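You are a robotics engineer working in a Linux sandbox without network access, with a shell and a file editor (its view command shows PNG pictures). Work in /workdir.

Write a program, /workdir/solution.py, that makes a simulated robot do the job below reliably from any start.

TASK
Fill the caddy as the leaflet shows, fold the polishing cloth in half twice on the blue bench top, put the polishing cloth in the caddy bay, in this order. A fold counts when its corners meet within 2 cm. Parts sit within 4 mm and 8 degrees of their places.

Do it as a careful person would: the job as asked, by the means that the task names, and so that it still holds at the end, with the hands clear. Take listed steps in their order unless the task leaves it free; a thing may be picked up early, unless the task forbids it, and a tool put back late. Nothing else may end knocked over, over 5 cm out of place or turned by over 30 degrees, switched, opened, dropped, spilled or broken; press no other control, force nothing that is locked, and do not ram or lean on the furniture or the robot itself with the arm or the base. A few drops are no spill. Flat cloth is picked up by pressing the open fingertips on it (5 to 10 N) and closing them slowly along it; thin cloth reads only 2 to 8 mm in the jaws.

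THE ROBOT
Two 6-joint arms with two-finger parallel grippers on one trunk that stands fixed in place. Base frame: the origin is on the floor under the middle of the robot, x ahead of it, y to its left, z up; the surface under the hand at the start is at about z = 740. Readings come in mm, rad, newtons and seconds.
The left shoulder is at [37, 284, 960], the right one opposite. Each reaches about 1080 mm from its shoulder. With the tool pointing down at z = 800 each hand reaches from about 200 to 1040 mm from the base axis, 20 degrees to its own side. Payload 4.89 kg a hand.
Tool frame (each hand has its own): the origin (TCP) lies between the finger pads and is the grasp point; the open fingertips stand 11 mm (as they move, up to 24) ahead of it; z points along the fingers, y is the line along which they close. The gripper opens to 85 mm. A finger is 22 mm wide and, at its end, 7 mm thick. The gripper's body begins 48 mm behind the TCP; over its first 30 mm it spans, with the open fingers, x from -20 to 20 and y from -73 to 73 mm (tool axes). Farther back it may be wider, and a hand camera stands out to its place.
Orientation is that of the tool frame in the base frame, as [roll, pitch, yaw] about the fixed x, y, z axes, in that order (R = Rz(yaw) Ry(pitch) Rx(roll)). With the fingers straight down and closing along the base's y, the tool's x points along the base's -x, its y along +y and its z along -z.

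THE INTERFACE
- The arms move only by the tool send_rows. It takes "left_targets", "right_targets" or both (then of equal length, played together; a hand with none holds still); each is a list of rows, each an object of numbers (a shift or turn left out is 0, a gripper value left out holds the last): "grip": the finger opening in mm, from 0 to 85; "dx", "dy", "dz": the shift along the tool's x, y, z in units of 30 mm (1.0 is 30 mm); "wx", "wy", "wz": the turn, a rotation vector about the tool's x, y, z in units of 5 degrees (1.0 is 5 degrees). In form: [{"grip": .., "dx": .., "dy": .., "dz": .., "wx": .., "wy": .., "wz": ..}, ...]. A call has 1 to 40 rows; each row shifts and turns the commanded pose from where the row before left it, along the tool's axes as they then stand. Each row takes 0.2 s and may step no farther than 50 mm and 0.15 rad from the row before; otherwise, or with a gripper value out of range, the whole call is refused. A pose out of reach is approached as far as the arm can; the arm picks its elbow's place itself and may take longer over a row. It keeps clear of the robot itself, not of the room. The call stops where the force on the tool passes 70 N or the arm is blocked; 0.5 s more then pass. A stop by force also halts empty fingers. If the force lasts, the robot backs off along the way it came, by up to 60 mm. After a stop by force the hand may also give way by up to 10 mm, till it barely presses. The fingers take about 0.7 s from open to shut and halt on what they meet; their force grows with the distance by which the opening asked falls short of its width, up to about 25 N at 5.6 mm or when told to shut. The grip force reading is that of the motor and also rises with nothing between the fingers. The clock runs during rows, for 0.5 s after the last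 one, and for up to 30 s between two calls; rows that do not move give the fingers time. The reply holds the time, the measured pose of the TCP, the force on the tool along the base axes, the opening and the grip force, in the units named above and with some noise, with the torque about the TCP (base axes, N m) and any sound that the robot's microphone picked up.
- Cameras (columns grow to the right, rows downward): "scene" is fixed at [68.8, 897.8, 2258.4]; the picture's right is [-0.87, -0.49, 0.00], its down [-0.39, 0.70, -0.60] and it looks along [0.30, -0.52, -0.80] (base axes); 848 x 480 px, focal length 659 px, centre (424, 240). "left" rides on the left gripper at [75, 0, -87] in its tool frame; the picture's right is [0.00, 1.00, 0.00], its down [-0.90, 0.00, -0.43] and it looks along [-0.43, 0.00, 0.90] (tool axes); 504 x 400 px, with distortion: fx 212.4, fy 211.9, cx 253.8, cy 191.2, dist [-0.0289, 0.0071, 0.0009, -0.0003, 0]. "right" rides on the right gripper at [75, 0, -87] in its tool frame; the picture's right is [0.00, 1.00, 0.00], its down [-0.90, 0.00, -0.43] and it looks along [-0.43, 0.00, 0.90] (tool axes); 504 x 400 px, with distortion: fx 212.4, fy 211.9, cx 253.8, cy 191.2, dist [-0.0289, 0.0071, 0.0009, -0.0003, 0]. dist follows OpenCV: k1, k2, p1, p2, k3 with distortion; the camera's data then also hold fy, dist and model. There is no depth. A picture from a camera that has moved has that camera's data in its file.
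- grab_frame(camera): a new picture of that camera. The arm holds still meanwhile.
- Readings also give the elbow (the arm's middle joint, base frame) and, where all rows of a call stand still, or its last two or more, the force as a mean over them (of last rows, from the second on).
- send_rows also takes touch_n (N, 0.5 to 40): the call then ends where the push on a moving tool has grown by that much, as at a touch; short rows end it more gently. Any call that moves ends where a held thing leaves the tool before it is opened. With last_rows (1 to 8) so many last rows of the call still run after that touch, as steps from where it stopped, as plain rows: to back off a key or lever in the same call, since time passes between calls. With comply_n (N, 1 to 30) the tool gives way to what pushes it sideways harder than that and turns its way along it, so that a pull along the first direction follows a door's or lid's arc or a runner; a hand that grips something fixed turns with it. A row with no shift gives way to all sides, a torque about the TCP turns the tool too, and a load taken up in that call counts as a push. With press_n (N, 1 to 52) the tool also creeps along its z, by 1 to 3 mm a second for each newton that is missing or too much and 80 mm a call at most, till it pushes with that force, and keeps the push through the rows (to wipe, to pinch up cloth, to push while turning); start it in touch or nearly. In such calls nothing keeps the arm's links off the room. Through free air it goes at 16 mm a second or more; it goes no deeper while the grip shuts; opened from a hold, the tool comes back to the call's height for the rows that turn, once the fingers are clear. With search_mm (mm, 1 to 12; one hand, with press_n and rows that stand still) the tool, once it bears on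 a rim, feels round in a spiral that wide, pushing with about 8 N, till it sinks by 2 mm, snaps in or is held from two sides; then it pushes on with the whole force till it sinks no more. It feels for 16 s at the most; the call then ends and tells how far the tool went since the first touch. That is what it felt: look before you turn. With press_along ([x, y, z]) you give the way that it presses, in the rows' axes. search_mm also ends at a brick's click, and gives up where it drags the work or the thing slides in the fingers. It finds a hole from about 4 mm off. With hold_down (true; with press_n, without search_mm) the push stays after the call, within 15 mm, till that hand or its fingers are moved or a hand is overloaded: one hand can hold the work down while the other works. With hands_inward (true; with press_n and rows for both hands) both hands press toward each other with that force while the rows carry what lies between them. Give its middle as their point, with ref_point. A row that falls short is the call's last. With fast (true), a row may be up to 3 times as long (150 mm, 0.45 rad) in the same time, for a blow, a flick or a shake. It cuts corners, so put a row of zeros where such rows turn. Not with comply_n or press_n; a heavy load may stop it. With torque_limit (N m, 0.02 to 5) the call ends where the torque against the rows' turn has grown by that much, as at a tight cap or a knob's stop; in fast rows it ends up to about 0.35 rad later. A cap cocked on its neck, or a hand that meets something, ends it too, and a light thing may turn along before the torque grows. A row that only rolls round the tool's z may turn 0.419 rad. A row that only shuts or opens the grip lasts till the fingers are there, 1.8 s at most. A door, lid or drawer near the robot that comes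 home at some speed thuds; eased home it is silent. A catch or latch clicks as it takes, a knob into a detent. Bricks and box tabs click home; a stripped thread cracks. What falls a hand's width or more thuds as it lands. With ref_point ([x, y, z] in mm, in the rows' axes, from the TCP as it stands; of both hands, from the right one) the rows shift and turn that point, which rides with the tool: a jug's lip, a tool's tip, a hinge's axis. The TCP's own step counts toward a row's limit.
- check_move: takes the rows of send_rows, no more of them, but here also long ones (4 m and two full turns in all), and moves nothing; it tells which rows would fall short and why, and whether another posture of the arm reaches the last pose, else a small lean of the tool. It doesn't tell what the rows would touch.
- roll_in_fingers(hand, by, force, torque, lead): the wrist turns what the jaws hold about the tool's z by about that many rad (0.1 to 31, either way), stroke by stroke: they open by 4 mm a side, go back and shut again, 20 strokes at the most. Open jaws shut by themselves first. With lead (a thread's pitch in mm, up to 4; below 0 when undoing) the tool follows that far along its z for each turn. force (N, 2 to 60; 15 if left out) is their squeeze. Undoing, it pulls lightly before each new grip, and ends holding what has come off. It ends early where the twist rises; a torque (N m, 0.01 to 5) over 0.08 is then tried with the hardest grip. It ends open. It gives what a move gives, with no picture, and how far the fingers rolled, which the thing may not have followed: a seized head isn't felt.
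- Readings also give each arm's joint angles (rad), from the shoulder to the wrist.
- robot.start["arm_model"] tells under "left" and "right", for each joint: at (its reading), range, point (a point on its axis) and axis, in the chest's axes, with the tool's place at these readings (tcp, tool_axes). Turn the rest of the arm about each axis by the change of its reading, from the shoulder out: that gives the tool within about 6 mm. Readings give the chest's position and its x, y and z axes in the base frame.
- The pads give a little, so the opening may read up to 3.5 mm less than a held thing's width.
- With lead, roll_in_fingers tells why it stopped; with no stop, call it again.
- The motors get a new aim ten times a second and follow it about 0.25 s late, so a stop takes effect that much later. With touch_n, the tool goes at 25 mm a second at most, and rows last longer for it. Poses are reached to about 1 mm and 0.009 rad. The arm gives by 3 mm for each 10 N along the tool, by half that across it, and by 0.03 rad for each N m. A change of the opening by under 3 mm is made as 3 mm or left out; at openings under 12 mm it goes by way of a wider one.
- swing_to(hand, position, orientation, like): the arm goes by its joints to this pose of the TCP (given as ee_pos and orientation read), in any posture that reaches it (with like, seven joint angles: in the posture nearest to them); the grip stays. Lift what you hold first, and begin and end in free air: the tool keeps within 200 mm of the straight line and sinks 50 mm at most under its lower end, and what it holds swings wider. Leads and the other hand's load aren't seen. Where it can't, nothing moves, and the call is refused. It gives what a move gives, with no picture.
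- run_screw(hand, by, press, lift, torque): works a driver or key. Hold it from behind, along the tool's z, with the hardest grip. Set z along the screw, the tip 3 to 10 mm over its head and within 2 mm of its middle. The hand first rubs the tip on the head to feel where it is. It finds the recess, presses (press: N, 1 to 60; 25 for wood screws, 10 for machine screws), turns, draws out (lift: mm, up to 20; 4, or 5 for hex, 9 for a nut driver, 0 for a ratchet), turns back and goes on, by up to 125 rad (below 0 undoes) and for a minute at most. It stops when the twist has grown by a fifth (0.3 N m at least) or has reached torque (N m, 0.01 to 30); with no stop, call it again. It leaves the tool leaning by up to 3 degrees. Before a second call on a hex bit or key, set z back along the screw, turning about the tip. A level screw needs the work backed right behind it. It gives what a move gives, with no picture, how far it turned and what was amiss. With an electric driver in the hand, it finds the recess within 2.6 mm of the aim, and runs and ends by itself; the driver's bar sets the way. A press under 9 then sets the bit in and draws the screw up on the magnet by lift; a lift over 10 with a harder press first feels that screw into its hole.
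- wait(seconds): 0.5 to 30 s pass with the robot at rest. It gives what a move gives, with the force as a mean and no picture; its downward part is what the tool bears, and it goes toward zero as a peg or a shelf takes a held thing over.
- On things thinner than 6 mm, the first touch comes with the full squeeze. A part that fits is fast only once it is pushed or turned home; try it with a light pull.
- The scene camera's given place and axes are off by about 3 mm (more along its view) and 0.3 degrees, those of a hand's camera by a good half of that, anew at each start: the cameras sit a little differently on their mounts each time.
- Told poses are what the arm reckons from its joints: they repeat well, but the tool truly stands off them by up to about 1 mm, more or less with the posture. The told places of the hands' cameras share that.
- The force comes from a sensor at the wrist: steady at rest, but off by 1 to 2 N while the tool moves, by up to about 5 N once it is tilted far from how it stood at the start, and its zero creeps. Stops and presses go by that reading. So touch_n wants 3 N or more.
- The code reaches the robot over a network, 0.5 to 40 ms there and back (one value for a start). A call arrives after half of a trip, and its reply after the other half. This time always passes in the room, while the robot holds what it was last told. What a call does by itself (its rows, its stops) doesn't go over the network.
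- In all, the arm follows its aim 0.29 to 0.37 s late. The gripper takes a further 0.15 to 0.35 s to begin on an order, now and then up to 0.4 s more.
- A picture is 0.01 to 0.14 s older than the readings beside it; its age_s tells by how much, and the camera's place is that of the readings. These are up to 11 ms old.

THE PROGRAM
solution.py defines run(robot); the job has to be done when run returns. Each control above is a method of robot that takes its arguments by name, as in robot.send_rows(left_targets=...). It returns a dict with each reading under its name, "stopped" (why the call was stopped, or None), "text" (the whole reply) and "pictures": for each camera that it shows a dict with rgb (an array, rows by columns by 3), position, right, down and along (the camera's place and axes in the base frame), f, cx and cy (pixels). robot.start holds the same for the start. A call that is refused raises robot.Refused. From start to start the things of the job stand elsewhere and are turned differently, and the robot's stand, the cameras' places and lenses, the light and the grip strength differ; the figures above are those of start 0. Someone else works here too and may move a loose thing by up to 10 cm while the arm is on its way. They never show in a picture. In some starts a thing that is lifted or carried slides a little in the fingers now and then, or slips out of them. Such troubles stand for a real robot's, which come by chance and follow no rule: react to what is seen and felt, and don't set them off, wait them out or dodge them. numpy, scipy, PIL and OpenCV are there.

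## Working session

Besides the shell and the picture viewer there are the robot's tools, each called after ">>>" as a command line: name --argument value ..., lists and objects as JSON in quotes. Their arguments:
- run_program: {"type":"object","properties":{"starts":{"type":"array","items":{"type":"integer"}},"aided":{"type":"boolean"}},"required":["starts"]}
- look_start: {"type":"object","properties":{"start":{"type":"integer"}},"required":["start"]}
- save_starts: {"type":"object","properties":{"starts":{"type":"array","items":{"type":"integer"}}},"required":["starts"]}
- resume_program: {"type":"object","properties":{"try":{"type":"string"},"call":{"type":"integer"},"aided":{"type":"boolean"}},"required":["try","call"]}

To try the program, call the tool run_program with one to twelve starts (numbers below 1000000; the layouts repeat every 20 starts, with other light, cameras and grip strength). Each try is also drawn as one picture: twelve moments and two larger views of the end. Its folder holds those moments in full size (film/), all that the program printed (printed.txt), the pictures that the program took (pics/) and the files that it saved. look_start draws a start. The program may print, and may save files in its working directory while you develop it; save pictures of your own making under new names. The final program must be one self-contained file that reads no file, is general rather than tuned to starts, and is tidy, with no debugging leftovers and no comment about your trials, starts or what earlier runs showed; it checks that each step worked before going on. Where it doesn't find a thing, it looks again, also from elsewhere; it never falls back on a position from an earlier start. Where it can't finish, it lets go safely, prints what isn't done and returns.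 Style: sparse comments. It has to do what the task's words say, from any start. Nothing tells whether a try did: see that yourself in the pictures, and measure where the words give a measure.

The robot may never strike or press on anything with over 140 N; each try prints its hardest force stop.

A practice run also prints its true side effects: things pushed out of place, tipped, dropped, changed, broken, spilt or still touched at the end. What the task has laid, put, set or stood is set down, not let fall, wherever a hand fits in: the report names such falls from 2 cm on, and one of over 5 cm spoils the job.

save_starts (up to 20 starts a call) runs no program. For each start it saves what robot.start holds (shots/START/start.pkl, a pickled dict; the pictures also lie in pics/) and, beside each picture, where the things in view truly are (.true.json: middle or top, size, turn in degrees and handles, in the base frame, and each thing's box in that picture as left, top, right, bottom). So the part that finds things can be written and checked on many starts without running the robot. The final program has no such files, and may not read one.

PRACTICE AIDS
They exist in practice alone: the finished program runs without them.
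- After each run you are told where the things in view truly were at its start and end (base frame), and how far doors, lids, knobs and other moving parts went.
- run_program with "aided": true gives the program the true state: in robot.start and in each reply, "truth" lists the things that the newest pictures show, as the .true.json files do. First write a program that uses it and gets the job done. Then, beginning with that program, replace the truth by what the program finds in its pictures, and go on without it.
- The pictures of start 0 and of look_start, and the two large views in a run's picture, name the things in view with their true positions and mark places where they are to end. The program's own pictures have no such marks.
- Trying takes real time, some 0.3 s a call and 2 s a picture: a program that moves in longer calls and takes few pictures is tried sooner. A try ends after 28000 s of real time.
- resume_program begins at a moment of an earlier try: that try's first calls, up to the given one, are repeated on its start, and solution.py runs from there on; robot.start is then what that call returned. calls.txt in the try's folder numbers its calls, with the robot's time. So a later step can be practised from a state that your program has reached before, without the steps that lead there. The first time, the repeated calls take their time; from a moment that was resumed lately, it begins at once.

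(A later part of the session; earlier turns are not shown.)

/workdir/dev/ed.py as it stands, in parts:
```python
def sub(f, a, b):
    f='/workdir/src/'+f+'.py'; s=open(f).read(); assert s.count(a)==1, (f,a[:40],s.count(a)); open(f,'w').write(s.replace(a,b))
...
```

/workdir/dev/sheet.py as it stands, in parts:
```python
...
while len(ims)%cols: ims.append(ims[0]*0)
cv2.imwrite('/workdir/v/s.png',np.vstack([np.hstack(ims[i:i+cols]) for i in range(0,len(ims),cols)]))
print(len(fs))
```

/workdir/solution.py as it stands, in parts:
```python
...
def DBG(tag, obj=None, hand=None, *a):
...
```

```bash
cd /workdir && cat src/f_cloth.py
```

```text
PINCH, INSET, LAY_LEAN = 44, 20, 0.7
SCOOP_LEAN, SCOOP_HEADING, OVERHANG = 0.65, 0.87, 26


def by_tips(point, R):
    return point - tip(0) * R[:, 2], R


def tips_of(pose):
    return (pose[0] + tip(0) * pose[1][:, 2])[:2]


def scoop_rotation(over=0.0, heading_=SCOOP_HEADING, side=1):
    """The right hand's rotation on a corner that it has turned over (about y) by the given angle."""
    lean = np.pi / 2 - (np.pi / 2 - SCOOP_LEAN) * (1 - 2 * over / np.pi)
    return turn([0, 1, 0], over) @ turn(at(spun(-Y, heading_), 0), lean) @ down(heading_ + side * np.pi / 2)


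class Scoop:
    """Takes a corner that overhangs the bench's edge flat between the jaws, one finger coming up under it."""

    def __init__(self, corner, edge, side=1):
        inward, R = spun(X, SCOOP_HEADING), scoop_rotation(side=side)
        across = at(np.cos(SCOOP_LEAN) * inward, np.sin(SCOOP_LEAN))
        reach = (edge - 12 - corner[0]) / inward[0]

        def lower_tip(s, z, opening=85):
            p = at(corner + s * inward, BENCH + z) - tip(opening) * R[:, 2] + across * opening / 2
            return p, R, opening if opening > 12 else 0

        self.approach = [(lower_tip(-14, 138)[0] + [20, -70, 0], R, 85), lower_tip(-14, 35)]
        self.under = [lower_tip(-14, -12), lower_tip(min(8, reach), -41), lower_tip(reach, -41)]
        # The jaws shut like shears: the upper fingertip stays level while the lower one rises straight up.
        self.shut = [lower_tip(reach, 7 - 48 * w / 85, w) for w in np.linspace(80, 0, 17)]
        self.hold, self.depth = corner + reach * inward, reach

    def outline(self):
        return [*self.approach, *self.under[1:], self.shut[-1]]

    def run(self, work):
        arms = work.arms
        arms.move("right", *work.way("right", self.approach[0]), self.approach[1], step=30)
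        arms.move("right", *self.under, step=10)
        arms.move("right", *self.shut, *[self.shut[-1]] * 5)
        if arms.opening("right") > 1.2:
            return True
        work.back_off("right")
        return False


class Folding:
    """Folds the cloth into a strip with one corner over the bench's edge, then turns that end over like a page."""

    def __init__(self, work):
        self.work, self.arms = work, work.arms
        self.length = self.width = self.edge = self.corner = self.yaw = self.lean = self.loose = None

    def clear(self, paths, cloth=(), without=None):
        spheres = [hand_spheres(hand, pose, (*pose, 16)[2]) for hand, path in paths.items() for pose in path]
        return self.work.gauge(without)(np.vstack([*spheres, *cloth])) > 4

    def measure(self):
        """The open cloth's corners; views from opposite sides cancel the left camera's mounting error."""
        work, found = self.work, []
        middle = np.array(cv2.minAreaRect(np.float32(cloth_outline(work.views, work.bench.mean(0), 650, cell=4)))[0])
        work.park("right")
        for yaw in (1, -1):
            yaws = straight_yaw("left", (at(middle, BENCH), down(0))) + yaw * np.array([np.pi / 2])
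            outline = cloth_outline([work.look_at("left", at(middle, BENCH), 470, yaws, 55)], middle, 330)
            found.append(corners_of(outline))
            if abs(area(outline) / area(found[-1]) - 1) > 0.08:
                raise Failed("the cloth doesn't lie flat")
        if np.abs(found[0] - found[1]).max() > 16:
            raise Failed("the cloth has moved")
        DBG("cloth", self, None, found)
        return np.mean(found, axis=0)

    def strip_paths(self, spots, yaw):
        """From the pinches on the fold line: lift, turn a quarter and draw the two leaves out sideways."""
        a, b = spun(X, self.yaw), spun(Y, self.yaw)
        middle, swing = np.mean(list(spots.values()), axis=0), self.yaw - yaw
        goal = self.corner + self.length / 2 * a + (self.width / 2 - 212) * b
        carry, lay = {}, {}
        for hand, lean in zip(HANDS, (LAY_LEAN, self.lean)):
            carry[hand] = [(at(middle + k * (goal - middle) + spun(spots[hand] - middle, k * swing), BENCH + 185),
                            down(yaw + k * swing)) for k in np.linspace(0, 1, 10)]
            lay[hand] = [by_tips(at(carry[hand][-1][0][:2] + s * b, BENCH + z), turn(at(-a, 0), k * lean) @ down(self.yaw))
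                         for s, z, k in ((0, 142, 0), (60, 122, 0.2), (130, 67, 0.65), (170, 16, 1), (195, 10, 1),
                                         (203, 14, 1), (235, 15, 0), (210, 117, 0))]
        return carry, {hand: path[:5] for hand, path in lay.items()}, lay["right"][5:]

    def page_paths(self, holds, far, yaw):
        """Both hands take the strip's near end over to its far end; the left holds the fold, the right the corner."""
        a, b = spun(X, yaw), spun(Y, yaw)
        paths = {}
        for hand, hold in holds.items():
            way = (2 * (far - hold) @ a - self.length) * a - 5 * b
            paths[hand] = []
            for t, z in zip(np.arange(1, 9) / 8, (0.3, 0.55, 0.75, 0.95, 0.785, 0.62, 0.36, 0)):
                over = np.pi * np.interp(t, [0, 0.25, 0.75, 1], [0, 0.4, 0.6, 1])
                R = scoop_rotation(over, SCOOP_HEADING - yaw)
                if hand == "left":
                    R = turn([-1, 0, 0], np.interp(t, [0, 0.3, 0.7, 1], [LAY_LEAN, 1, 1, 0.6])) @ down(0.96 * over)
                point = at(hold + t * way, BENCH + 9 + 3 * t + z * np.linalg.norm(way) / 2)
                paths[hand].append(by_tips(point, turn(UP, yaw) @ R))
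        return paths

    def plan(self, spots, yaw):
        """Sets where the strip is laid, so that both folds stay in reach and clear of the caddy."""
        edge = self.edge
        options = product(range(5, 200, 25), (-0.15, -0.25, -0.05, -0.35), (0.3, 0))
        for y, self.yaw, self.lean in sorted(options, key=lambda o: abs(o[0] - 35) + 600 * abs(o[1] + 0.16) - 100 * o[2]):
            self.corner = np.array([edge - OVERHANG, y])
            carry, lay, leave = self.strip_paths(spots, yaw)
            scoop = Scoop(self.corner, edge)
            holds = {"left": tips_of(lay["left"][-1]), "right": scoop.hold}
            page = self.page_paths(holds, self.corner + self.length * spun(X, self.yaw), self.yaw)
            between = {"right": [leave[-1], (scoop.approach[0][0], down(1.2)), *scoop.outline()]}
            between["left"] = [lay["left"][-1]] * len(between["right"])
            paths = {h: carry[h][::3] + lay[h][::3] + between[h] + page[h] for h in HANDS}
            hanging = [[*(left[0] + k * (right[0] - left[0]))[:2], BENCH + 25, 15]
                       for left, right in zip(carry["left"][3:], carry["right"][3:]) for k in np.linspace(0, 1.05, 12)]
            spare = min(spare_reach("right", pose) for pose in carry["right"] + lay["right"] + leave + page["right"])
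            if spare > 6 and self.clear(paths, hanging) and self.arms.can(paths):
                return
        raise Failed("no room to fold the cloth")

    def pinch(self, spots, R):
        """Both hands pinch up the cloth; if either misses, they smooth it out again."""
        arms = self.arms

        def pressing(press, openings):
            arms.send({hand: [{"grip": float(w)} for w in openings] for hand in HANDS}, press_n=press)

        arms.go({hand: [(at(spot, BENCH + tip(PINCH) + 9), R)] for hand, spot in spots.items()})
        for hand, spot in spots.items():
            arms.move(hand, (at(spot, BENCH + 5), R), step=3, touch_n=3)
        pressing(6, [PINCH] * 4)
        for _ in range(3):
            with suppress(Slipped):
                pressing(6, [*np.arange(min(*map(arms.opening, HANDS), PINCH) - 3.4, 1, -3.4), 0, 0, 0])
                break
        with suppress(Slipped):
            pressing(1.5, [0] * 5)
            arms.go({hand: [(at(spot, BENCH + 45), R)] for hand, spot in spots.items()}, step=12)
            DBG("pinch", None, None, [arms.opening(h) for h in HANDS])
            if all(1.2 < arms.opening(hand) < 9 for hand in HANDS):
                return
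        with suppress(Slipped):
            arms.go({hand: [(at(spot, BENCH + 27), R)] for hand, spot in spots.items()}, step=12)
        for _ in range(3):
            with suppress(Slipped):
                pressing(5, np.linspace(max(*map(arms.opening, HANDS), 8), PINCH + 6, 10))
                break
        raise Failed("the pinch didn't take the cloth")

    def first_fold(self, again):
        work, arms = self.work, self.arms
        if again:
            work.survey()
        work.park("left")
        near = np.array([work.bench[0][0], 20])
        self.edge = front_edge(work.look_at("right", at(near + 120 * X, BENCH), 280, -YAWS[4:8], 70), near)
        corners = near_left, near_right, far_right, far_left = self.measure()
        ahead, left = (far_left + far_right - near_left - near_right) / 2, (near_left + far_left - near_right - far_right) / 2
        self.width, self.length = np.linalg.norm(ahead) + 4, np.linalg.norm(left) + 4
        spots = {hand: corners.mean(0) + SIDE[hand] * (left / 2 - INSET * unit(left)) for hand in HANDS}
        yaw = heading(ahead) - np.pi / 2
        work.park("left")
        self.plan(spots, yaw)
        arms.go({hand: work.way(hand, (at(spot, BENCH + 70), down(yaw), PINCH)) for hand, spot in spots.items()})
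        if not shows_cloth([arms.look(hand) for hand in HANDS], corners):
            raise Failed("the cloth has moved")
        self.pinch(spots, down(yaw))
        carry, lay, leave = self.strip_paths(spots, yaw)
        arms.go(carry, step=18)
        arms.go(lay, step=15)
        arms.release({"right": 16})
        arms.move("right", *leave, step=12)
        DBG("fold1", self, None, self.corner, self.yaw)

    def take_corner(self):
        """Returns the point of the strip that the right hand holds, the strip's far corner and its heading."""
        middle = self.corner + self.length / 2 * spun(X, self.yaw)
        for _ in range(3):
            self.work.travel("right", (at(middle - 95 * Y, BENCH + 185), down(-np.pi / 2), 85))
            outline = cloth_outline([self.arms.look("right")], middle, 230, BENCH + 3)
            near, far = (corner_of(outline, spun(d, self.yaw)) for d in ([-1, -1], [1, -1]))
            yaw = heading(far - near)
            DBG("strip", self, None, self.edge, near, far - self.length * spun(X, yaw), far)
            if abs(apart(near, far) - self.length) > 30:
                raise Failed("the first fold isn't straight")
            scoop = Scoop(far - self.length * spun(X, yaw), self.edge)
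            if scoop.run(self.work):
                DBG("scooped", self, "right", int(scoop.depth))
                return scoop.hold, far, yaw
        raise Failed("the corner isn't in the jaws")

    def second_fold(self, again):
        arms = self.arms
        hold, far, yaw = self.take_corner()
        paths = self.page_paths({"left": tips_of(arms.pose("left")), "right": hold}, far, yaw)
        arms.go({hand: path[:5] for hand, path in paths.items()}, step=15)
        arms.go({hand: path[5:] for hand, path in paths.items()}, step=12)
        DBG("laid", self, "right", far)
        arms.release({hand: 16 for hand in HANDS})
        arms.go({hand: [(p - R[:, 2] * k, R) for k in ([60, 60, 9], [66, 66, 110])]
                 for hand, (*_, (p, R)) in paths.items()}, step=12)
        self.loose, self.yaw = far, yaw
        DBG("fold2", self)


class Stowing:
    """Slides the folded cloth to the bench's edge, takes its four loose corners and lays it in the bay."""

    def __init__(self, folding):
        self.folding, self.work, self.arms = folding, folding.work, folding.arms
        self.loose = self.middle = None

    def measure(self):
        """Updates the places of the folded cloth's loose corner and middle."""
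        self.work.park("left")
        view = self.work.look_at("right", at(self.middle, BENCH), 340, [0, -0.4, 0.4], 70)
        outline = cloth_outline([view], self.middle, 240, BENCH + 5)
        middle, size, _ = cv2.minAreaRect(np.float32(outline))
        if max(size) > self.folding.length / 2 + 35:
            raise Failed("the cloth isn't folded in four")
        self.loose, self.middle = corner_of(outline, self.loose - self.middle), np.array(middle)
        DBG("stack", self.folding, None, np.array(size), self.loose)

    def slide(self, hand, start, end):
        """Presses lightly on the cloth with the open fingertips and takes it along."""
        arms = self.arms
        self.work.travel(hand, (at(start[0], BENCH + 50), start[1], 75))
        arms.move(hand, (at(start[0], BENCH + 5), start[1]), step=3, touch_n=3)
        arms.move(hand, (at(end[0], arms.pose(hand)[0][2]), end[1]), step=8, press_n=3)
        arms.move(hand, (at(end[0], BENCH + 100), end[1]))

    def bring_to(self, goal):
        inward, yaw = spun(X, SCOOP_HEADING), SCOOP_HEADING - np.pi / 2
        for _ in range(4):
            diagonal = unit(self.middle - self.loose)
            self.work.park("right")
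            self.slide("left", (self.loose + 120 * diagonal, down(heading(diagonal) - np.pi / 2)),
                       (goal + 120 * inward, down(yaw)))
            self.loose, self.middle = goal, goal + 113 * inward
            self.measure()
            if np.all(np.abs(self.loose - goal) < [7, 20]):
                return
        raise Failed("the cloth doesn't slide to the edge")

    def carry_paths(self, scoop, corner, lean):
        """Up until the cloth hangs, over the standing parts, and down along the bay's diagonal, corners first."""
        caddy, inward = self.work.caddy, spun(X, SCOOP_HEADING)
        bay, drag = placed([0, BAY_MIDDLE], caddy), spun(X, caddy[2] + corner)
        p, R = scoop.shut[-1][:2]
        hanging = turn(at(spun(Y, SCOOP_HEADING), 0), SCOOP_LEAN) @ R
        lift = [(p + at(15 * inward, 30), R)]
        lift += [(at(scoop.hold + s * inward, BENCH + z), hanging) for s, z in ((90, 160), (170, 245))]
        R = turn(UP, heading(-drag) - SCOOP_HEADING) @ hanging
        lay = [by_tips(at(bay + (s + 23 - scoop.depth) * drag, BENCH + z), turn(np.cross(UP, at(drag, 0)), k * lean) @ R)
               for s, z, k in ((-175, 215, 0), (-140, 195, 0), (-72, 153, 0.2), (-13, 102, 0.5), (36, 51, 0.8), (70, 16, 1))]
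        return lift, route("right", lift[-1], lay[0], BENCH + 340), lay[1:]

    def plan(self):
        folding = self.folding
        for corner, lean in ((np.pi / 4, 0.5), (np.pi / 4, 0.25), (np.pi / 4, 0), (3 * np.pi / 4, 0.2), (np.pi / 4, -0.3)):
            for y in folding.corner[1] + np.array([40, 90, 10]):
                for side in (1, -1):
                    goal = np.array([folding.edge - OVERHANG - 5, y])
                    scoop = Scoop(goal, folding.edge, side)
                    lift, across, lay = self.carry_paths(scoop, corner, lean)
                    path = [(scoop.approach[0][0], down(0.5)), *scoop.outline(), *lift, *across[1:-2:2], across[-1]]
                    if (all(reachable("right", pose) for pose in lay) and folding.clear({"right": lay}, without="caddy")
                            and folding.clear({"right": path}) and self.arms.can({"right": path + lay})):
                        DBG("stow plan", None, None, corner, lean, y, side)
                        return goal, side, corner, lean
        raise Failed("the bay is out of reach")

    def settle(self):
        """Checks that the cloth lies within the bay's walls, and draws it off a wall that it hangs over."""
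        work = self.work
        for _ in range(3):
            bay, yaw = placed([0, BAY_MIDDLE], work.caddy), work.caddy[2]
            outline = cloth_outline([work.look_at("right", at(bay, BENCH), 340, ahead=55)], bay, 220, BENCH + 12)
            local = spun(outline - bay, -yaw)
            DBG("bay", self.folding, None, local.min(0), local.max(0))
            if np.all(np.abs(local) < BAY / 2 + 12):
                return
            off = spun(local.min(0) + local.max(0), yaw) / 2
            options = [(0, [(at(xy, BENCH + 28), down(k)) for xy in (bay + off / 2, bay - off / 2)]) for k in YAWS]
            poses = work.choose("right", options, 75, "caddy")
            if poses is None or np.linalg.norm(off) > 80:
                break
            self.slide("right", *poses)
        raise Failed("the cloth doesn't lie within the bay")

    def run(self, again):
        work, arms, folding = self.work, self.arms, self.folding
        if not again:
            self.loose, self.middle = folding.loose, folding.loose + spun([-80, 80], folding.yaw)
        self.measure()
        goal, side, corner, lean = self.plan()
        self.bring_to(goal)
        scoop = Scoop(self.loose, folding.edge, side)
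        if not scoop.run(work):
            raise Failed("the corners aren't in the jaws")
        DBG("scooped4", folding, "right", int(scoop.depth))
        lift, across, lay = self.carry_paths(scoop, corner, lean)
        arms.move("right", *lift, step=15)
        arms.move("right", *across, step=25)
        caddy = find_caddy([arms.look("right")], work.bench, work.caddy)
        if caddy is not None and apart(caddy, work.caddy) > 12:
            work.caddy = caddy
            _, across, lay = self.carry_paths(scoop, corner, lean)
            arms.move("right", across[-1], step=15)
        arms.move("right", *lay, step=12)
        arms.release({"right": 20})
        p, R = lay[-1]
        arms.move("right", (p - 50 * R[:, 2], R), (p - 50 * R[:, 2] + 70 * UP, R), step=15)
```

```bash
cd /workdir && cat dev/dbg.py && cat dev/ed.py && cat dev/r_setup.py && ls dev && ls | head -70
```

```text
import pickle
np.set_printoptions(precision=1, suppress=True, linewidth=200)
class Spy:
    def __init__(s, robot): s.r, s.start, s.Refused, s.n, s.truth = robot, robot.start, robot.Refused, 0, {}; s.note(robot.start); s.calls = 0; s.state = robot.start
    def note(s, r):
        t = r.get("truth") or []
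        if isinstance(t, dict): t = t["things"]
        for k in {x["name"] for x in t}: s.truth[k] = [x for x in t if x["name"] == k]
        return r
    def send_rows(s, **k):
        s.calls += 1; r = s.state = s.note(s.r.send_rows(**k))
        odd = [l[:170] for l in r["text"].split("\n") if "short" in l or "sound" in l or "heard" in l]
        if "left the tool" in (r["stopped"] or ""):
            h = "left" if "left hand" in r["stopped"] else "right"; r["stopped"] = f"left the tool @{s.calls} {h[0]}{ints(r[h + '_ee_pos'])}"
        elif odd or (r["stopped"] and "as was asked" not in r["stopped"]): print(f"  ! call {s.calls}", (r["stopped"] or "")[:120], odd)
        return r
    def check_move(s, **k):
        s.calls += 1; r = s.r.check_move(**k); s.why = [str(r[k])[:110] for k in r if "fall short" in k]; return r
    def grab_frame(s, camera):
        s.calls += 1; r = s.note(s.r.grab_frame(camera=camera)); s.n += 1
        pickle.dump({**r, "state": s.state, "known": dict(s.truth)}, open(f"snap{s.calls:03d}_{camera}.pkl", "wb")); return r
def fmt(a): return " ".join(f"{x:.2f}" if isinstance(x, float) else str(x) for x in a)
def ints(a): return str(np.round(a).astype(int).tolist()).replace(" ", "")
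QUIET = {"in", "cloth", "pinch", "strip", "stack", "scooped"}
def own(): return np.array(SPY.truth["polishing cloth"][0]["own_corners"])
def DBG(tag, obj=None, hand=None, *a):
    extra = ""
    if tag == "cloth": SPY.idx = [0, 3, 1, 2]
    if tag in QUIET: return
    if tag == "follow" and a[0] - a[1] > 0.55 and np.abs(a[2]).max() < 6: return
    if tag == "set" or (tag == "in" and a[0] < 15): return
    if tag == "no":
        SPY.no = getattr(SPY, "no", 0) + 1
        if SPY.no % 6 != 1: return
    if isinstance(obj, Filling):
        p, R = obj.arms.pose(hand); T = SPY.truth.get("felt dauber" if "dauber" in obj.name else obj.name)
        if T and tag != "pre":
            t = min(T, key=lambda t: apart(t["centre"], p)); extra = f"{ints(R.T @ (t['centre'] - p))} t{t['tilt']}"
    if isinstance(obj, Folding) and SPY.truth:
        o = own()
        if tag == "cloth":
            m = np.mean(a[0], 0); SPY.idx = [int(np.argmin([apart(c, q) for q in o])) for c in m[[0, 3, 1, 2]]]
            a = [ints(m[[0, 3, 1, 2]] - o[SPY.idx, :2]), int(np.abs(a[0][0] - a[0][1]).max())]
        else:
            o = o[getattr(SPY, "idx", slice(None))]; r = spun(o[:, :2] - o[2:, :2].mean(0), -obj.yaw)
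            if tag == "fold1": extra = f"near {ints(r[1] - r[0])} far {ints(r[3] - r[2])} hem {ints(o[:2].mean(0) - at(obj.corner, 740))}"
            elif tag == "strip": a = [a[0], ints(a[1] - o[:2, :2].mean(0)), ints(a[2] - o[:2, :2].mean(0)), ints(a[3] - o[2:, :2].mean(0))]
            elif tag in ("scooped", "laid", "scooped4"):
                p, R = obj.arms.pose("right"); extra = f"o{obj.arms.opening('right')} jaw {ints((o[:4 if '4' in tag else 2] - p) @ R - [0, 0, 24])}"
                if tag == "laid": a = ["far moved", ints(spun(o[2:, :2].mean(0) - a[0], -obj.yaw))]
            else:
                if tag == "stack": a = [ints(a[0]), ints(a[1] - o[:, :2].mean(0))]
                extra = f"a{ints(r[:, 0])} b{ints(r[:, 1])} z{ints(o[:, 2] - 740)} S {max(np.linalg.norm(p - q) for p in o for q in o):.0f} top {SPY.truth['polishing cloth'][0]['top_z']}"
    elif tag == "cloth": a = []
    print(f"[{SPY.calls}] {tag}", fmt(a), extra, end="; " if isinstance(obj, Filling) else "\n")
_run = run
def run(robot):
    global SPY
    SPY = Spy(robot)
    _run(SPY)
def sub(f, a, b):
    f='/workdir/src/'+f+'.py'; s=open(f).read(); assert s.count(a)==1, (f,a[:40],s.count(a)); open(f,'w').write(s.replace(a,b))
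def between(f, a, z, b):
    f='/workdir/src/'+f+'.py'; s=open(f).read(); i=s.index(a); j=s.index(z,i+1) if z else len(s); open(f,'w').write(s[:i]+b+s[j:])

def setup(robot):
    work = Workplace(robot); f = Folding(work); robot.grab_frame("scene"); T = robot.truth
    c = T["grey caddy"][0]; b = T["blue bench top"][0]["top"]
    work.caddy = np.r_[c["centre"][:2], np.radians(c["yaw"])]; work.seated = list(PARTS)
    f.edge = b[0] - 350; work.bench = np.array([[f.edge, b[1] - 650], [f.edge + 700, b[1] + 650]]); work.leaflet = np.array([f.edge + 485, b[1], 0])
    o = own(); SPY.idx = [0, 3, 1, 2]; f.length = f.width = 322
    f.corner, f.yaw = o[0, :2], heading(o[1] - o[0])
    return work, f
base.py
cam.py
data.py
dbg.py
ed.py
exp1.py
exp10.py
exp11.py
exp12.py
exp13.py
exp14.py
exp15.py
exp16.py
exp17.py
exp18.py
exp19.py
exp2.py
exp20.py
exp21.py
exp22.py
exp23.py
exp24.py
exp3.py
exp4.py
exp5.py
exp6.py
exp7.py
exp8.py
exp9.py
lib.py
r_lay.py
r_scoop.py
r_scoop2.py
r_setup.py
sheet.py
snaps.py
t1.py
t2.py
t3.py
t4.py
t5.py
t6.py
t7.py
t8.py
t9.py
build.sh
dev
pics
runs
shots
solution.py
src
start0
v
```

```bash
cd /workdir && python3 - <<'E'
exec(open('dev/ed.py').read())
sub('f_cloth', "way = (2 * (far - hold) @ a - self.length) * a - 5 * b", "way = (2 * (far - hold) @ a - self.length - 2) * a - 2 * b")
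E
cat > final.sh <<'E'
cd /workdir; cat src/*.py | grep -v 'DBG(' > solution.py; python3 -c "import ast;ast.parse(open('solution.py').read())"; grep -c . solution.py; grep -n 'SPY\|DBG' solution.py
E
sh final.sh
```

```text
1003
```

>>> run_program --starts '[100,101,103,104,105,108,110,111]'

```text
start 100: the program ran to its end; ended at 417 s after 174 calls; force stops 0; side effects: none; picture: runs/044_start100/film.png
truly, at the start (base frame, mm): grey caddy middle [621.0, -315.0, 755.0], turned -143.0 degrees; polish bottle middle [828.0, -213.0, 789.0], turned -179.0 degrees; felt dauber middle [581.0, 395.0, 772.0], turned 178.0 degrees; felt dauber middle [684.0, 240.0, 772.0], turned -124.0 degrees; hole gauge middle [882.0, -277.0, 771.0], turned 75.0 degrees; polishing cloth middle [644.0, 53.0, 741.0], its own corners [[527.0, 245.0, 741.0], [455.0, -65.0, 741.0], [761.0, -134.0, 741.0], [834.0, 170.0, 742.0]], 99% lying open; blue bench top top [770.0, 0.0, 740.0], turned 90.0 degrees; caddy bay top [601.0, -289.0, 744.0], turned 37.0 degrees
truly, at the end (base frame, mm): grey caddy middle [615.0, -309.0, 755.0], turned -146.0 degrees; polish bottle middle [735.0, -348.0, 793.0], turned 155.0 degrees; felt dauber middle [688.0, -380.0, 776.0], turned -147.0 degrees; felt dauber middle [644.0, -410.0, 776.0], turned -89.0 degrees; hole gauge middle [614.0, -430.0, 790.0], turned 35.0 degrees; polishing cloth middle [586.0, -300.0, 749.0], its own corners [[572.0, -399.0, 765.0], [571.0, -388.0, 750.0], [577.0, -388.0, 745.0], [565.0, -395.0, 767.0]], 26% lying open; blue bench top top [770.0, 0.0, 740.0], turned 90.0 degrees; caddy bay top [596.0, -283.0, 744.0], turned 34.0 degrees
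trouble: the hole gauge isn't seen in its hole

start 101: the program ran to its end; ended at 348 s after 136 calls; force stops 0; side effects: none; picture: runs/044_start101/film.png
truly, at the start (base frame, mm): grey caddy middle [595.0, -242.0, 755.0], turned 90.0 degrees; polish bottle middle [866.0, -219.0, 789.0], turned -121.0 degrees; felt dauber middle [648.0, 289.0, 772.0], turned 149.0 degrees; felt dauber middle [473.0, 336.0, 772.0], turned -162.0 degrees; hole gauge middle [878.0, -306.0, 771.0], turned -102.0 degrees; polishing cloth middle [689.0, 65.0, 741.0], its own corners [[569.0, 255.0, 741.0], [502.0, -56.0, 741.0], [809.0, -120.0, 741.0], [877.0, 185.0, 742.0]], 99% lying open; blue bench top top [770.0, 0.0, 740.0], turned 90.0 degrees; caddy bay top [627.0, -242.0, 744.0], turned -90.0 degrees; leaflet middle [981.0, 61.0, 873.0], turned -86.0 degrees
truly, at the end (base frame, mm): grey caddy middle [596.0, -242.0, 755.0], turned 90.0 degrees; polish bottle middle [496.0, -321.0, 793.0], turned -105.0 degrees; felt dauber middle [496.0, -263.0, 776.0], turned -122.0 degrees; felt dauber middle [496.0, -208.0, 776.0], turned 153.0 degrees; hole gauge middle [496.0, -159.0, 775.0], turned -102.0 degrees; polishing cloth middle [629.0, -242.0, 747.0], its own corners [[558.0, -165.0, 748.0], [559.0, -165.0, 747.0], [560.0, -167.0, 745.0], [563.0, -165.0, 750.0]], 26% lying open; blue bench top top [770.0, 0.0, 740.0], turned 90.0 degrees; caddy bay top [628.0, -243.0, 744.0], turned -90.0 degrees

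start 103: the program ran to its end; ended at 409 s after 151 calls; force stops 0; side effects: none; picture: runs/044_start103/film.png
truly, at the start (base frame, mm): grey caddy middle [637.0, -293.0, 755.0], turned 22.0 degrees; polish bottle middle [883.0, -221.0, 789.0], turned -124.0 degrees; felt dauber middle [651.0, 458.0, 772.0], turned 155.0 degrees; felt dauber middle [817.0, 297.0, 772.0], turned -178.0 degrees; hole gauge middle [827.0, -64.0, 771.0], turned -159.0 degrees; polishing cloth middle [628.0, 109.0, 741.0], its own corners [[510.0, 301.0, 741.0], [439.0, -9.0, 741.0], [746.0, -77.0, 741.0], [817.0, 227.0, 742.0]], 99% lying open; blue bench top top [770.0, 50.0, 740.0], turned 90.0 degrees; caddy bay top [649.0, -323.0, 744.0], turned -158.0 degrees
truly, at the end (base frame, mm): grey caddy middle [635.0, -290.0, 755.0], turned 20.0 degrees; polish bottle middle [526.0, -222.0, 793.0], turned 168.0 degrees; felt dauber middle [581.0, -202.0, 776.0], turned 176.0 degrees; felt dauber middle [631.0, -184.0, 776.0], turned -142.0 degrees; hole gauge middle [677.0, -167.0, 775.0], turned -108.0 degrees; polishing cloth middle [653.0, -311.0, 748.0], its own corners [[702.0, -217.0, 748.0], [702.0, -222.0, 747.0], [702.0, -224.0, 745.0], [706.0, -221.0, 750.0]], 27% lying open; blue bench top top [770.0, 50.0, 740.0], turned 90.0 degrees; caddy bay top [646.0, -320.0, 744.0], turned -160.0 degrees

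start 104: the program ran to its end; ended at 404 s after 168 calls; force stops 0; side effects: none; picture: runs/044_start104/film.png
truly, at the start (base frame, mm): grey caddy middle [506.0, -253.0, 755.0], turned -87.0 degrees; polish bottle middle [737.0, -53.0, 789.0], turned -177.0 degrees; felt dauber middle [551.0, 349.0, 772.0], turned 117.0 degrees; felt dauber middle [709.0, 519.0, 772.0], turned -135.0 degrees; hole gauge middle [646.0, -95.0, 771.0], turned -159.0 degrees; polishing cloth middle [606.0, 152.0, 741.0], its own corners [[489.0, 344.0, 741.0], [417.0, 34.0, 741.0], [723.0, -34.0, 741.0], [793.0, 269.0, 750.0]], 99% lying open; blue bench top top [670.0, 100.0, 740.0], turned 90.0 degrees; caddy bay top [474.0, -255.0, 744.0], turned 93.0 degrees; leaflet middle [886.0, 207.0, 873.0], turned -91.0 degrees
truly, at the end (base frame, mm): grey caddy middle [506.0, -253.0, 755.0], turned -87.0 degrees; polish bottle middle [601.0, -170.0, 793.0], turned 104.0 degrees; felt dauber middle [604.0, -228.0, 776.0], turned 31.0 degrees; felt dauber middle [608.0, -282.0, 776.0], turned 149.0 degrees; hole gauge middle [610.0, -330.0, 775.0], turned -167.0 degrees; polishing cloth middle [485.0, -258.0, 747.0], its own corners [[552.0, -335.0, 748.0], [552.0, -337.0, 746.0], [553.0, -334.0, 745.0], [548.0, -338.0, 751.0]], 26% lying open; blue bench top top [670.0, 100.0, 740.0], turned 90.0 degrees; caddy bay top [473.0, -255.0, 744.0], turned 93.0 degrees
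trouble: stopped in row 8 (right hand): the held thing left the tool; the commanded pose is now the measured one

start 105: the program ran to its end; ended at 343 s after 135 calls; force stops 0; side effects: none; picture: runs/044_start105/film.png
truly, at the start (base frame, mm): grey caddy middle [507.0, -255.0, 755.0], turned -118.0 degrees; polish bottle middle [736.0, -309.0, 789.0], turned -70.0 degrees; felt dauber middle [390.0, 270.0, 772.0], turned 126.0 degrees; felt dauber middle [551.0, 357.0, 772.0], turned 50.0 degrees; hole gauge middle [710.0, -169.0, 771.0], turned 57.0 degrees; polishing cloth middle [575.0, 99.0, 741.0], its own corners [[454.0, 288.0, 741.0], [388.0, -23.0, 741.0], [696.0, -85.0, 741.0], [762.0, 220.0, 742.0]], 99% lying open; blue bench top top [670.0, 50.0, 740.0], turned 90.0 degrees; caddy bay top [478.0, -240.0, 744.0], turned 62.0 degrees; leaflet middle [901.0, -16.0, 873.0], turned -89.0 degrees
truly, at the end (base frame, mm): grey caddy middle [504.0, -254.0, 755.0], turned -118.0 degrees; polish bottle middle [630.0, -233.0, 793.0], turned -84.0 degrees; felt dauber middle [602.0, -284.0, 776.0], turned 128.0 degrees; felt dauber middle [576.0, -330.0, 776.0], turned 97.0 degrees; hole gauge middle [554.0, -374.0, 775.0], turned 58.0 degrees; polishing cloth middle [481.0, -241.0, 747.0], its own corners [[500.0, -344.0, 748.0], [500.0, -341.0, 747.0], [501.0, -339.0, 745.0], [495.0, -341.0, 750.0]], 27% lying open; caddy bay top [475.0, -239.0, 744.0], turned 62.0 degrees

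start 108: the program ran to its end; ended at 361 s after 137 calls; force stops 0; side effects: none; picture: runs/044_start108/film.png
truly, at the start (base frame, mm): grey caddy middle [576.0, -443.0, 755.0], turned -69.0 degrees; polish bottle middle [716.0, -252.0, 789.0], turned 86.0 degrees; felt dauber middle [700.0, 315.0, 772.0], turned -60.0 degrees; felt dauber middle [559.0, 281.0, 772.0], turned 124.0 degrees; hole gauge middle [565.0, -236.0, 771.0], turned -13.0 degrees; polishing cloth middle [545.0, 56.0, 741.0], its own corners [[452.0, 261.0, 741.0], [343.0, -38.0, 741.0], [638.0, -144.0, 741.0], [748.0, 149.0, 742.0]], 99% lying open; blue bench top top [670.0, 0.0, 740.0], turned 90.0 degrees; caddy bay top [545.0, -454.0, 744.0], turned 111.0 degrees; leaflet middle [898.0, 58.0, 873.0], turned -88.0 degrees
truly, at the end (base frame, mm): grey caddy middle [572.0, -442.0, 755.0], turned -70.0 degrees; polish bottle middle [639.0, -334.0, 793.0], turned 136.0 degrees; felt dauber middle [660.0, -388.0, 776.0], turned -130.0 degrees; felt dauber middle [678.0, -439.0, 776.0], turned 128.0 degrees; hole gauge middle [695.0, -486.0, 775.0], turned -9.0 degrees; polishing cloth middle [548.0, -451.0, 748.0], its own corners [[641.0, -503.0, 748.0], [635.0, -504.0, 746.0], [633.0, -506.0, 745.0], [637.0, -505.0, 750.0]], 26% lying open; blue bench top top [670.0, 0.0, 740.0], turned 90.0 degrees; caddy bay top [541.0, -453.0, 744.0], turned 110.0 degrees

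start 110: the program ran to its end; ended at 364 s after 147 calls; force stops 0; side effects: none; picture: runs/044_start110/film.png
truly, at the start (base frame, mm): grey caddy middle [582.0, -380.0, 755.0], turned -29.0 degrees; polish bottle middle [780.0, -424.0, 789.0], turned -14.0 degrees; felt dauber middle [636.0, 333.0, 772.0], turned 163.0 degrees; felt dauber middle [789.0, 242.0, 772.0], turned -28.0 degrees; hole gauge middle [770.0, -254.0, 771.0], turned -159.0 degrees; polishing cloth middle [587.0, 38.0, 741.0], its own corners [[486.0, 239.0, 741.0], [388.0, -63.0, 741.0], [688.0, -158.0, 741.0], [786.0, 139.0, 742.0]], 99% lying open; blue bench top top [720.0, -50.0, 740.0], turned 90.0 degrees; caddy bay top [566.0, -408.0, 744.0], turned 151.0 degrees
truly, at the end (base frame, mm): grey caddy middle [582.0, -380.0, 755.0], turned -29.0 degrees; polish bottle middle [563.0, -255.0, 793.0], turned -103.0 degrees; felt dauber middle [614.0, -282.0, 776.0], turned 135.0 degrees; felt dauber middle [661.0, -308.0, 776.0], turned -58.0 degrees; hole gauge middle [703.0, -332.0, 775.0], turned -157.0 degrees; polishing cloth middle [577.0, -402.0, 747.0], its own corners [[680.0, -383.0, 748.0], [677.0, -387.0, 747.0], [676.0, -388.0, 745.0], [677.0, -388.0, 750.0]], 27% lying open; blue bench top top [720.0, -50.0, 740.0], turned 90.0 degrees; caddy bay top [567.0, -409.0, 744.0], turned 151.0 degrees

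start 111: the program ran to its end; ended at 378 s after 147 calls; force stops 0; side effects: none; picture: runs/044_start111/film.png
truly, at the start (base frame, mm): grey caddy middle [559.0, -467.0, 755.0], turned -4.0 degrees; polish bottle middle [749.0, -187.0, 789.0], turned -119.0 degrees; felt dauber middle [635.0, 328.0, 772.0], turned 141.0 degrees; felt dauber middle [672.0, 273.0, 772.0], turned 18.0 degrees; hole gauge middle [571.0, -276.0, 771.0], turned -41.0 degrees; polishing cloth middle [574.0, 20.0, 741.0], its own corners [[467.0, 218.0, 741.0], [379.0, -88.0, 741.0], [681.0, -172.0, 741.0], [769.0, 128.0, 742.0]], 99% lying open; blue bench top top [670.0, -50.0, 740.0], turned 90.0 degrees; caddy bay top [557.0, -500.0, 744.0], turned 176.0 degrees
truly, at the end (base frame, mm): grey caddy middle [559.0, -467.0, 755.0], turned -4.0 degrees; polish bottle middle [486.0, -362.0, 793.0], turned 177.0 degrees; felt dauber middle [545.0, -365.0, 776.0], turned 138.0 degrees; felt dauber middle [598.0, -370.0, 776.0], turned 14.0 degrees; hole gauge middle [647.0, -371.0, 775.0], turned -89.0 degrees; polishing cloth middle [559.0, -494.0, 747.0], its own corners [[644.0, -430.0, 748.0], [639.0, -433.0, 746.0], [637.0, -435.0, 745.0], [645.0, -437.0, 749.0]], 27% lying open; blue bench top top [670.0, -50.0, 740.0], turned 90.0 degrees; caddy bay top [557.0, -500.0, 744.0], turned 176.0 degrees
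```

View /workdir/runs/044_start100/film.png

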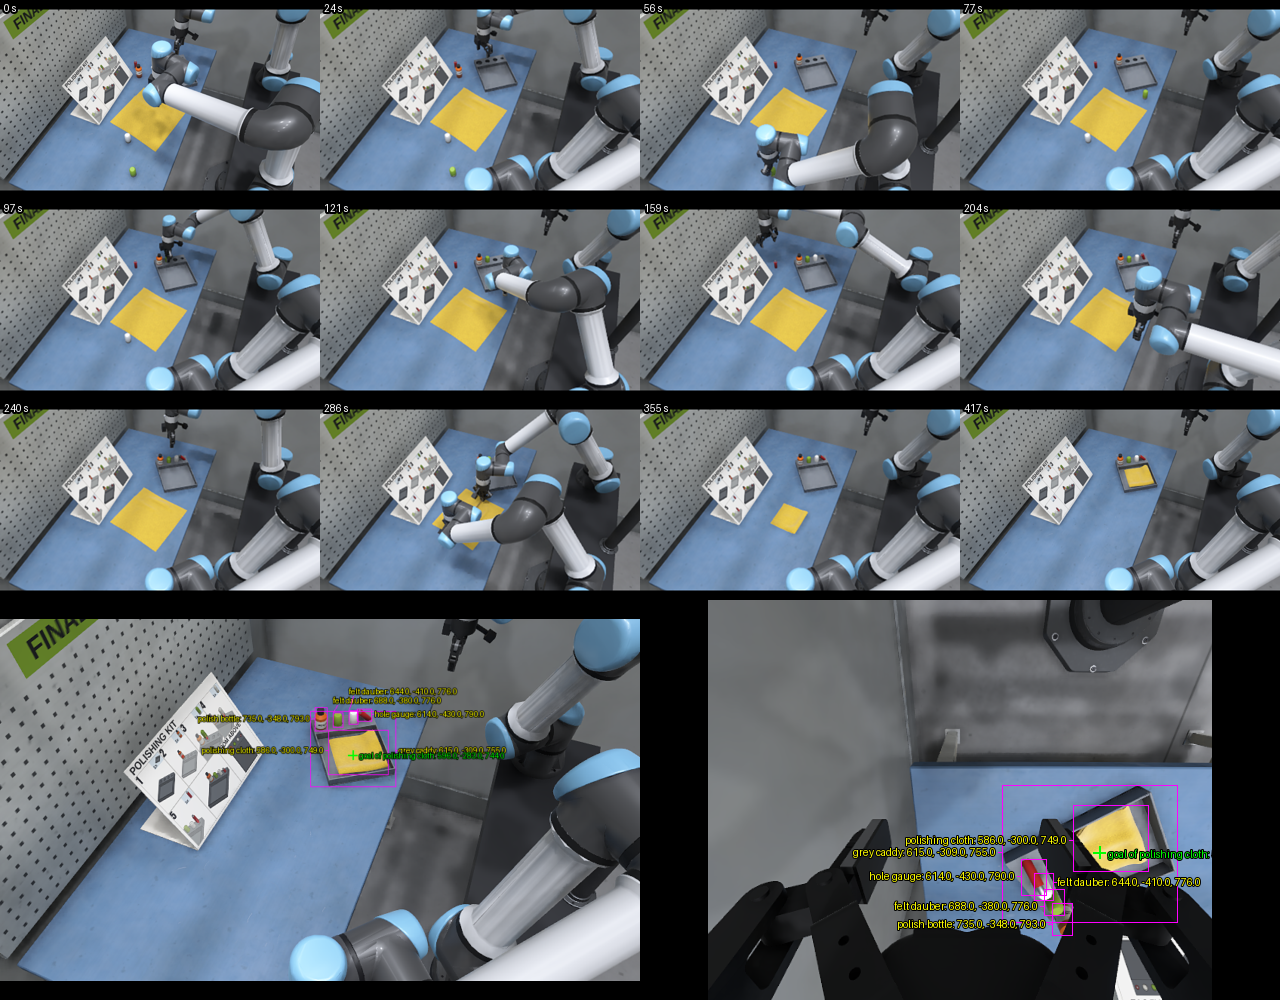

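```bash
cd /workdir && ls runs/044_start100 runs/044_start100/pics | head -100 | tr '\n' ' '; echo; sed -n 75,135p runs/044_start100/calls.txt | cut -c1-200
```

```text
runs/044_start100: calls.txt film film.png pics printed.txt solution.py  runs/044_start100/pics: 000_left.json 000_left.png 000_right.json 000_right.png 000_scene.json 000_scene.png 002_left.json 002_left.png 003_right.json 003_right.png 006_left.json 006_left.png 007_right.json 007_right.png 011_right.json 011_right.png 013_right.json 013_right.png 016_right.json 016_right.png 018_right.json 018_right.png 020_right.json 020_right.png 025_right.json 025_right.png 031_right.json 031_right.png 035_left.json 035_left.png 038_left.json 038_left.png 050_right.json 050_right.png 053_right.json 053_right.png 058_right.json 058_right.png 064_right.json 064_right.png 068_left.json 068_left.png 071_left.json 071_left.png 082_right.json 082_right.png 084_right.json 084_right.png 089_right.json 089_right.png 095_right.json 095_right.png 098_right.json 098_right.png 100_right.json 100_right.png 105_right.json 105_right.png 112_right.json 112_right.png 116_right.json 116_right.png 119_left.json 119_left.png 120_right.json 120_right.png 122_left.json 122_left.png 123_right.json 123_right.png 127_right.json 127_right.png 129_right.json 129_right.png 133_right.json 133_right.png 136_right.json 136_right.png 143_right.json 143_right.png 145_right.json 145_right.png 149_left.json 149_left.png 151_left.json 151_left.png 156_left.json 156_left.png 157_right.json 157_right.png 172_right.json 
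75 156.0 s send_rows
76 156.0 s grab_frame
77 159.1 s send_rows
78 159.1 s grab_frame
79 161.6 s send_rows
80 161.7 s grab_frame
81 164.3 s send_rows
82 165.7 s send_rows
83 170.2 s send_rows
84 170.2 s grab_frame
85 173.3 s send_rows
86 189.2 s send_rows
87 190.6 s send_rows
88 192.3 s send_rows
89 194.4 s send_rows
90 194.4 s grab_frame
91 195.8 s send_rows
92 196.7 s send_rows
93 198.4 s send_rows
94 198.4 s grab_frame
95 203.9 s send_rows
96 203.9 s grab_frame
97 203.9 s grab_frame
98 207.4 s send_rows
99 207.4 s grab_frame
100 207.4 s grab_frame
101 211.8 s send_rows
102 215.1 s send_rows
103 215.1 s grab_frame
104 217.0 s send_rows
105 217.1 s grab_frame
106 219.7 s send_rows
107 221.8 s send_rows
108 224.8 s send_rows
109 224.9 s grab_frame
110 227.4 s send_rows
111 227.4 s grab_frame
112 229.9 s send_rows
113 235.0 s send_rows
114 236.2 s send_rows
115 237.9 s send_rows
116 240.2 s send_rows
117 240.2 s grab_frame
118 244.7 s send_rows
119 244.7 s grab_frame
120 249.4 s send_rows
121 253.7 s send_rows
122 253.7 s grab_frame
123 260.1 s send_rows
124 260.1 s grab_frame
125 264.5 s send_rows
126 264.5 s check_move
127 270.3 s send_rows
128 270.4 s grab_frame
129 270.4 s grab_frame
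130 271.2 s send_rows
131 272.7 s send_rows
132 274.2 s send_rows
133 275.6 s send_rows
134 285.9 s send_rows
135 287.5 s send_rows
```

```bash
cd /workdir && cat > dev/pics.py <<'E'
import sys, glob, cv2, numpy as np
cols, width = int(sys.argv[1]), int(sys.argv[2]); ims=[]
run=sys.argv[3]
for n in sys.argv[4:]:
    for f in sorted(glob.glob(f'/workdir/runs/{run}/pics/{n}*.png')):
        im=cv2.imread(f); im=cv2.resize(im,(width,int(width*im.shape[0]/im.shape[1])),interpolation=cv2.INTER_AREA)
        cv2.putText(im,f.split('/')[-3][4:]+' '+f.split('/')[-1][:5],(3,14),0,0.45,(0,255,255),1); ims.append(im)
while len(ims)%cols: ims.append(np.zeros_like(ims[0]))
cv2.imwrite('/workdir/v/s.png',np.vstack([np.hstack(ims[i:i+cols]) for i in range(0,len(ims),cols)]))
E
python3 dev/pics.py 3 504 044_start100 095 100 105 112 116 127 133 136 143
```

```text
(no output)
```

View /workdir/v/s.png

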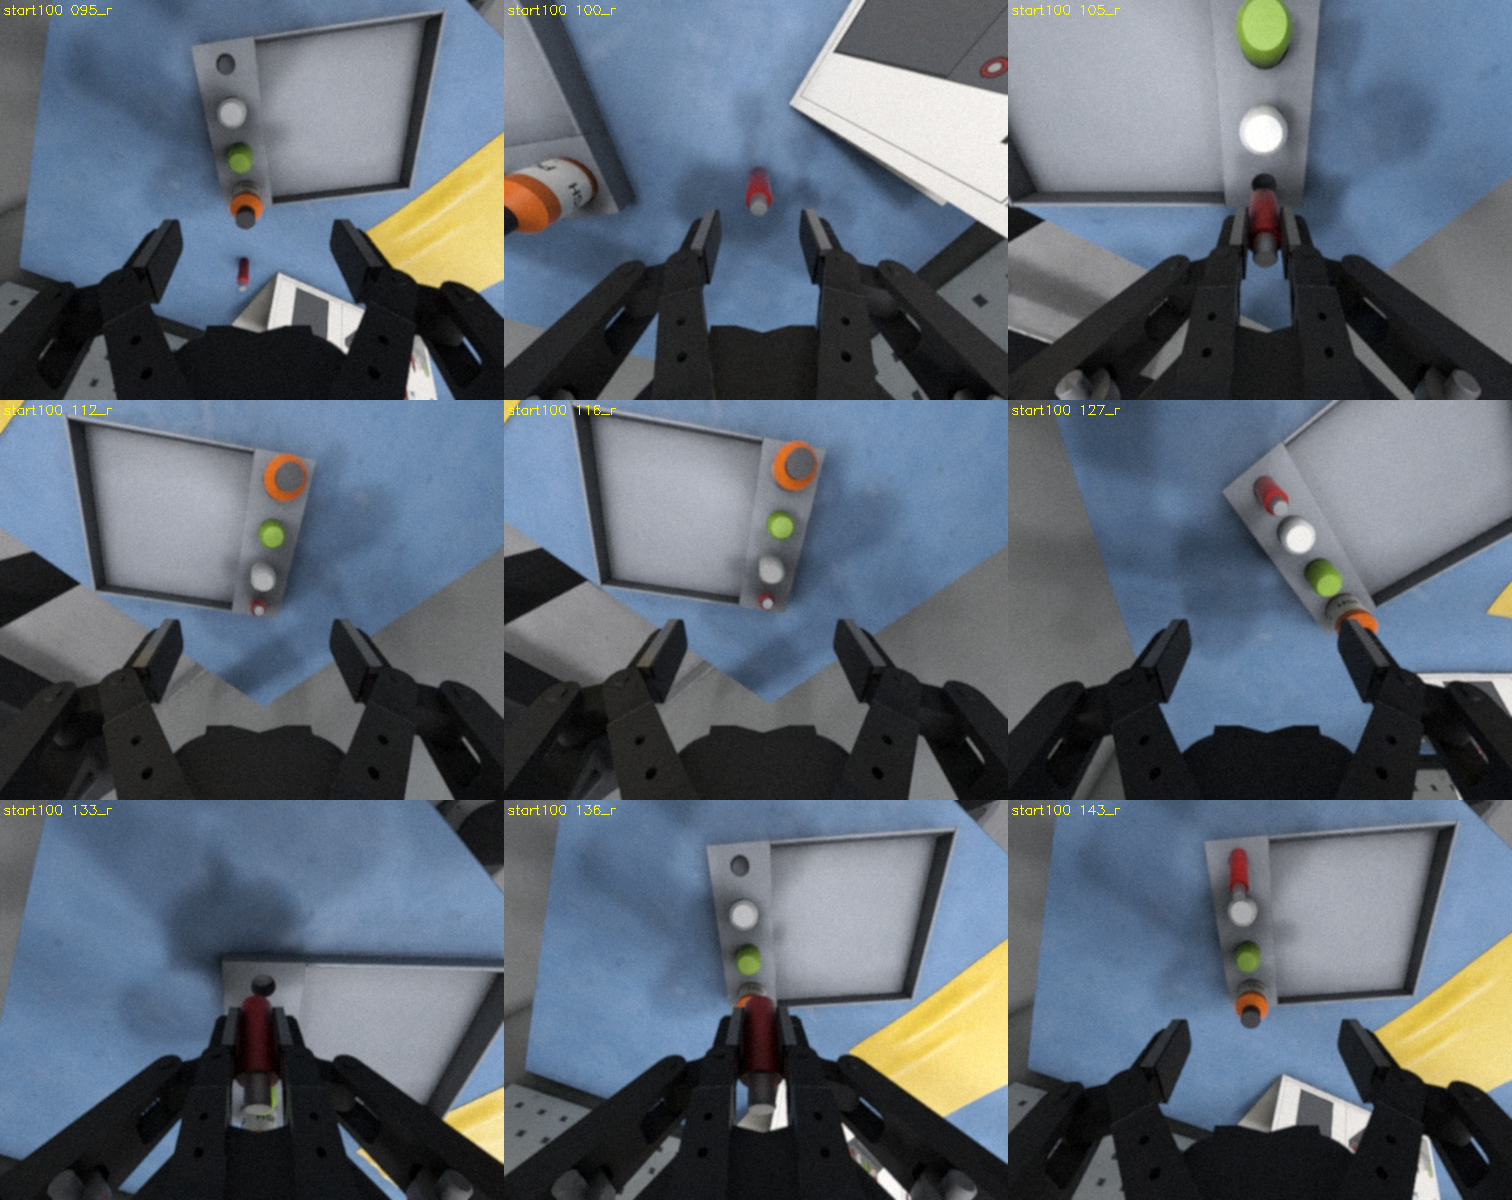

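```bash
cd /workdir && ls runs/044_start100/pics | grep png | tail -12 | tr '\n' ' '; python3 - <<'E'
import glob,cv2,numpy as np
ims=[]
for s in (100,101,103,104,105,108,110,111):
    f=sorted(glob.glob(f'/workdir/runs/044_start{s}/pics/*right.png'))[-1]
    im=cv2.imread(f)[0:260,120:380]; ims.append(cv2.resize(im,(390,390),interpolation=cv2.INTER_CUBIC))
cv2.imwrite('/workdir/v/s.png',np.vstack([np.hstack(ims[:4]),np.hstack(ims[4:])]))
E
```

```text
136_right.png 143_right.png 145_right.png 149_left.png 151_left.png 156_left.png 157_right.png 172_right.png 185_right.png 196_right.png 203_right.png 208_right.png 
```

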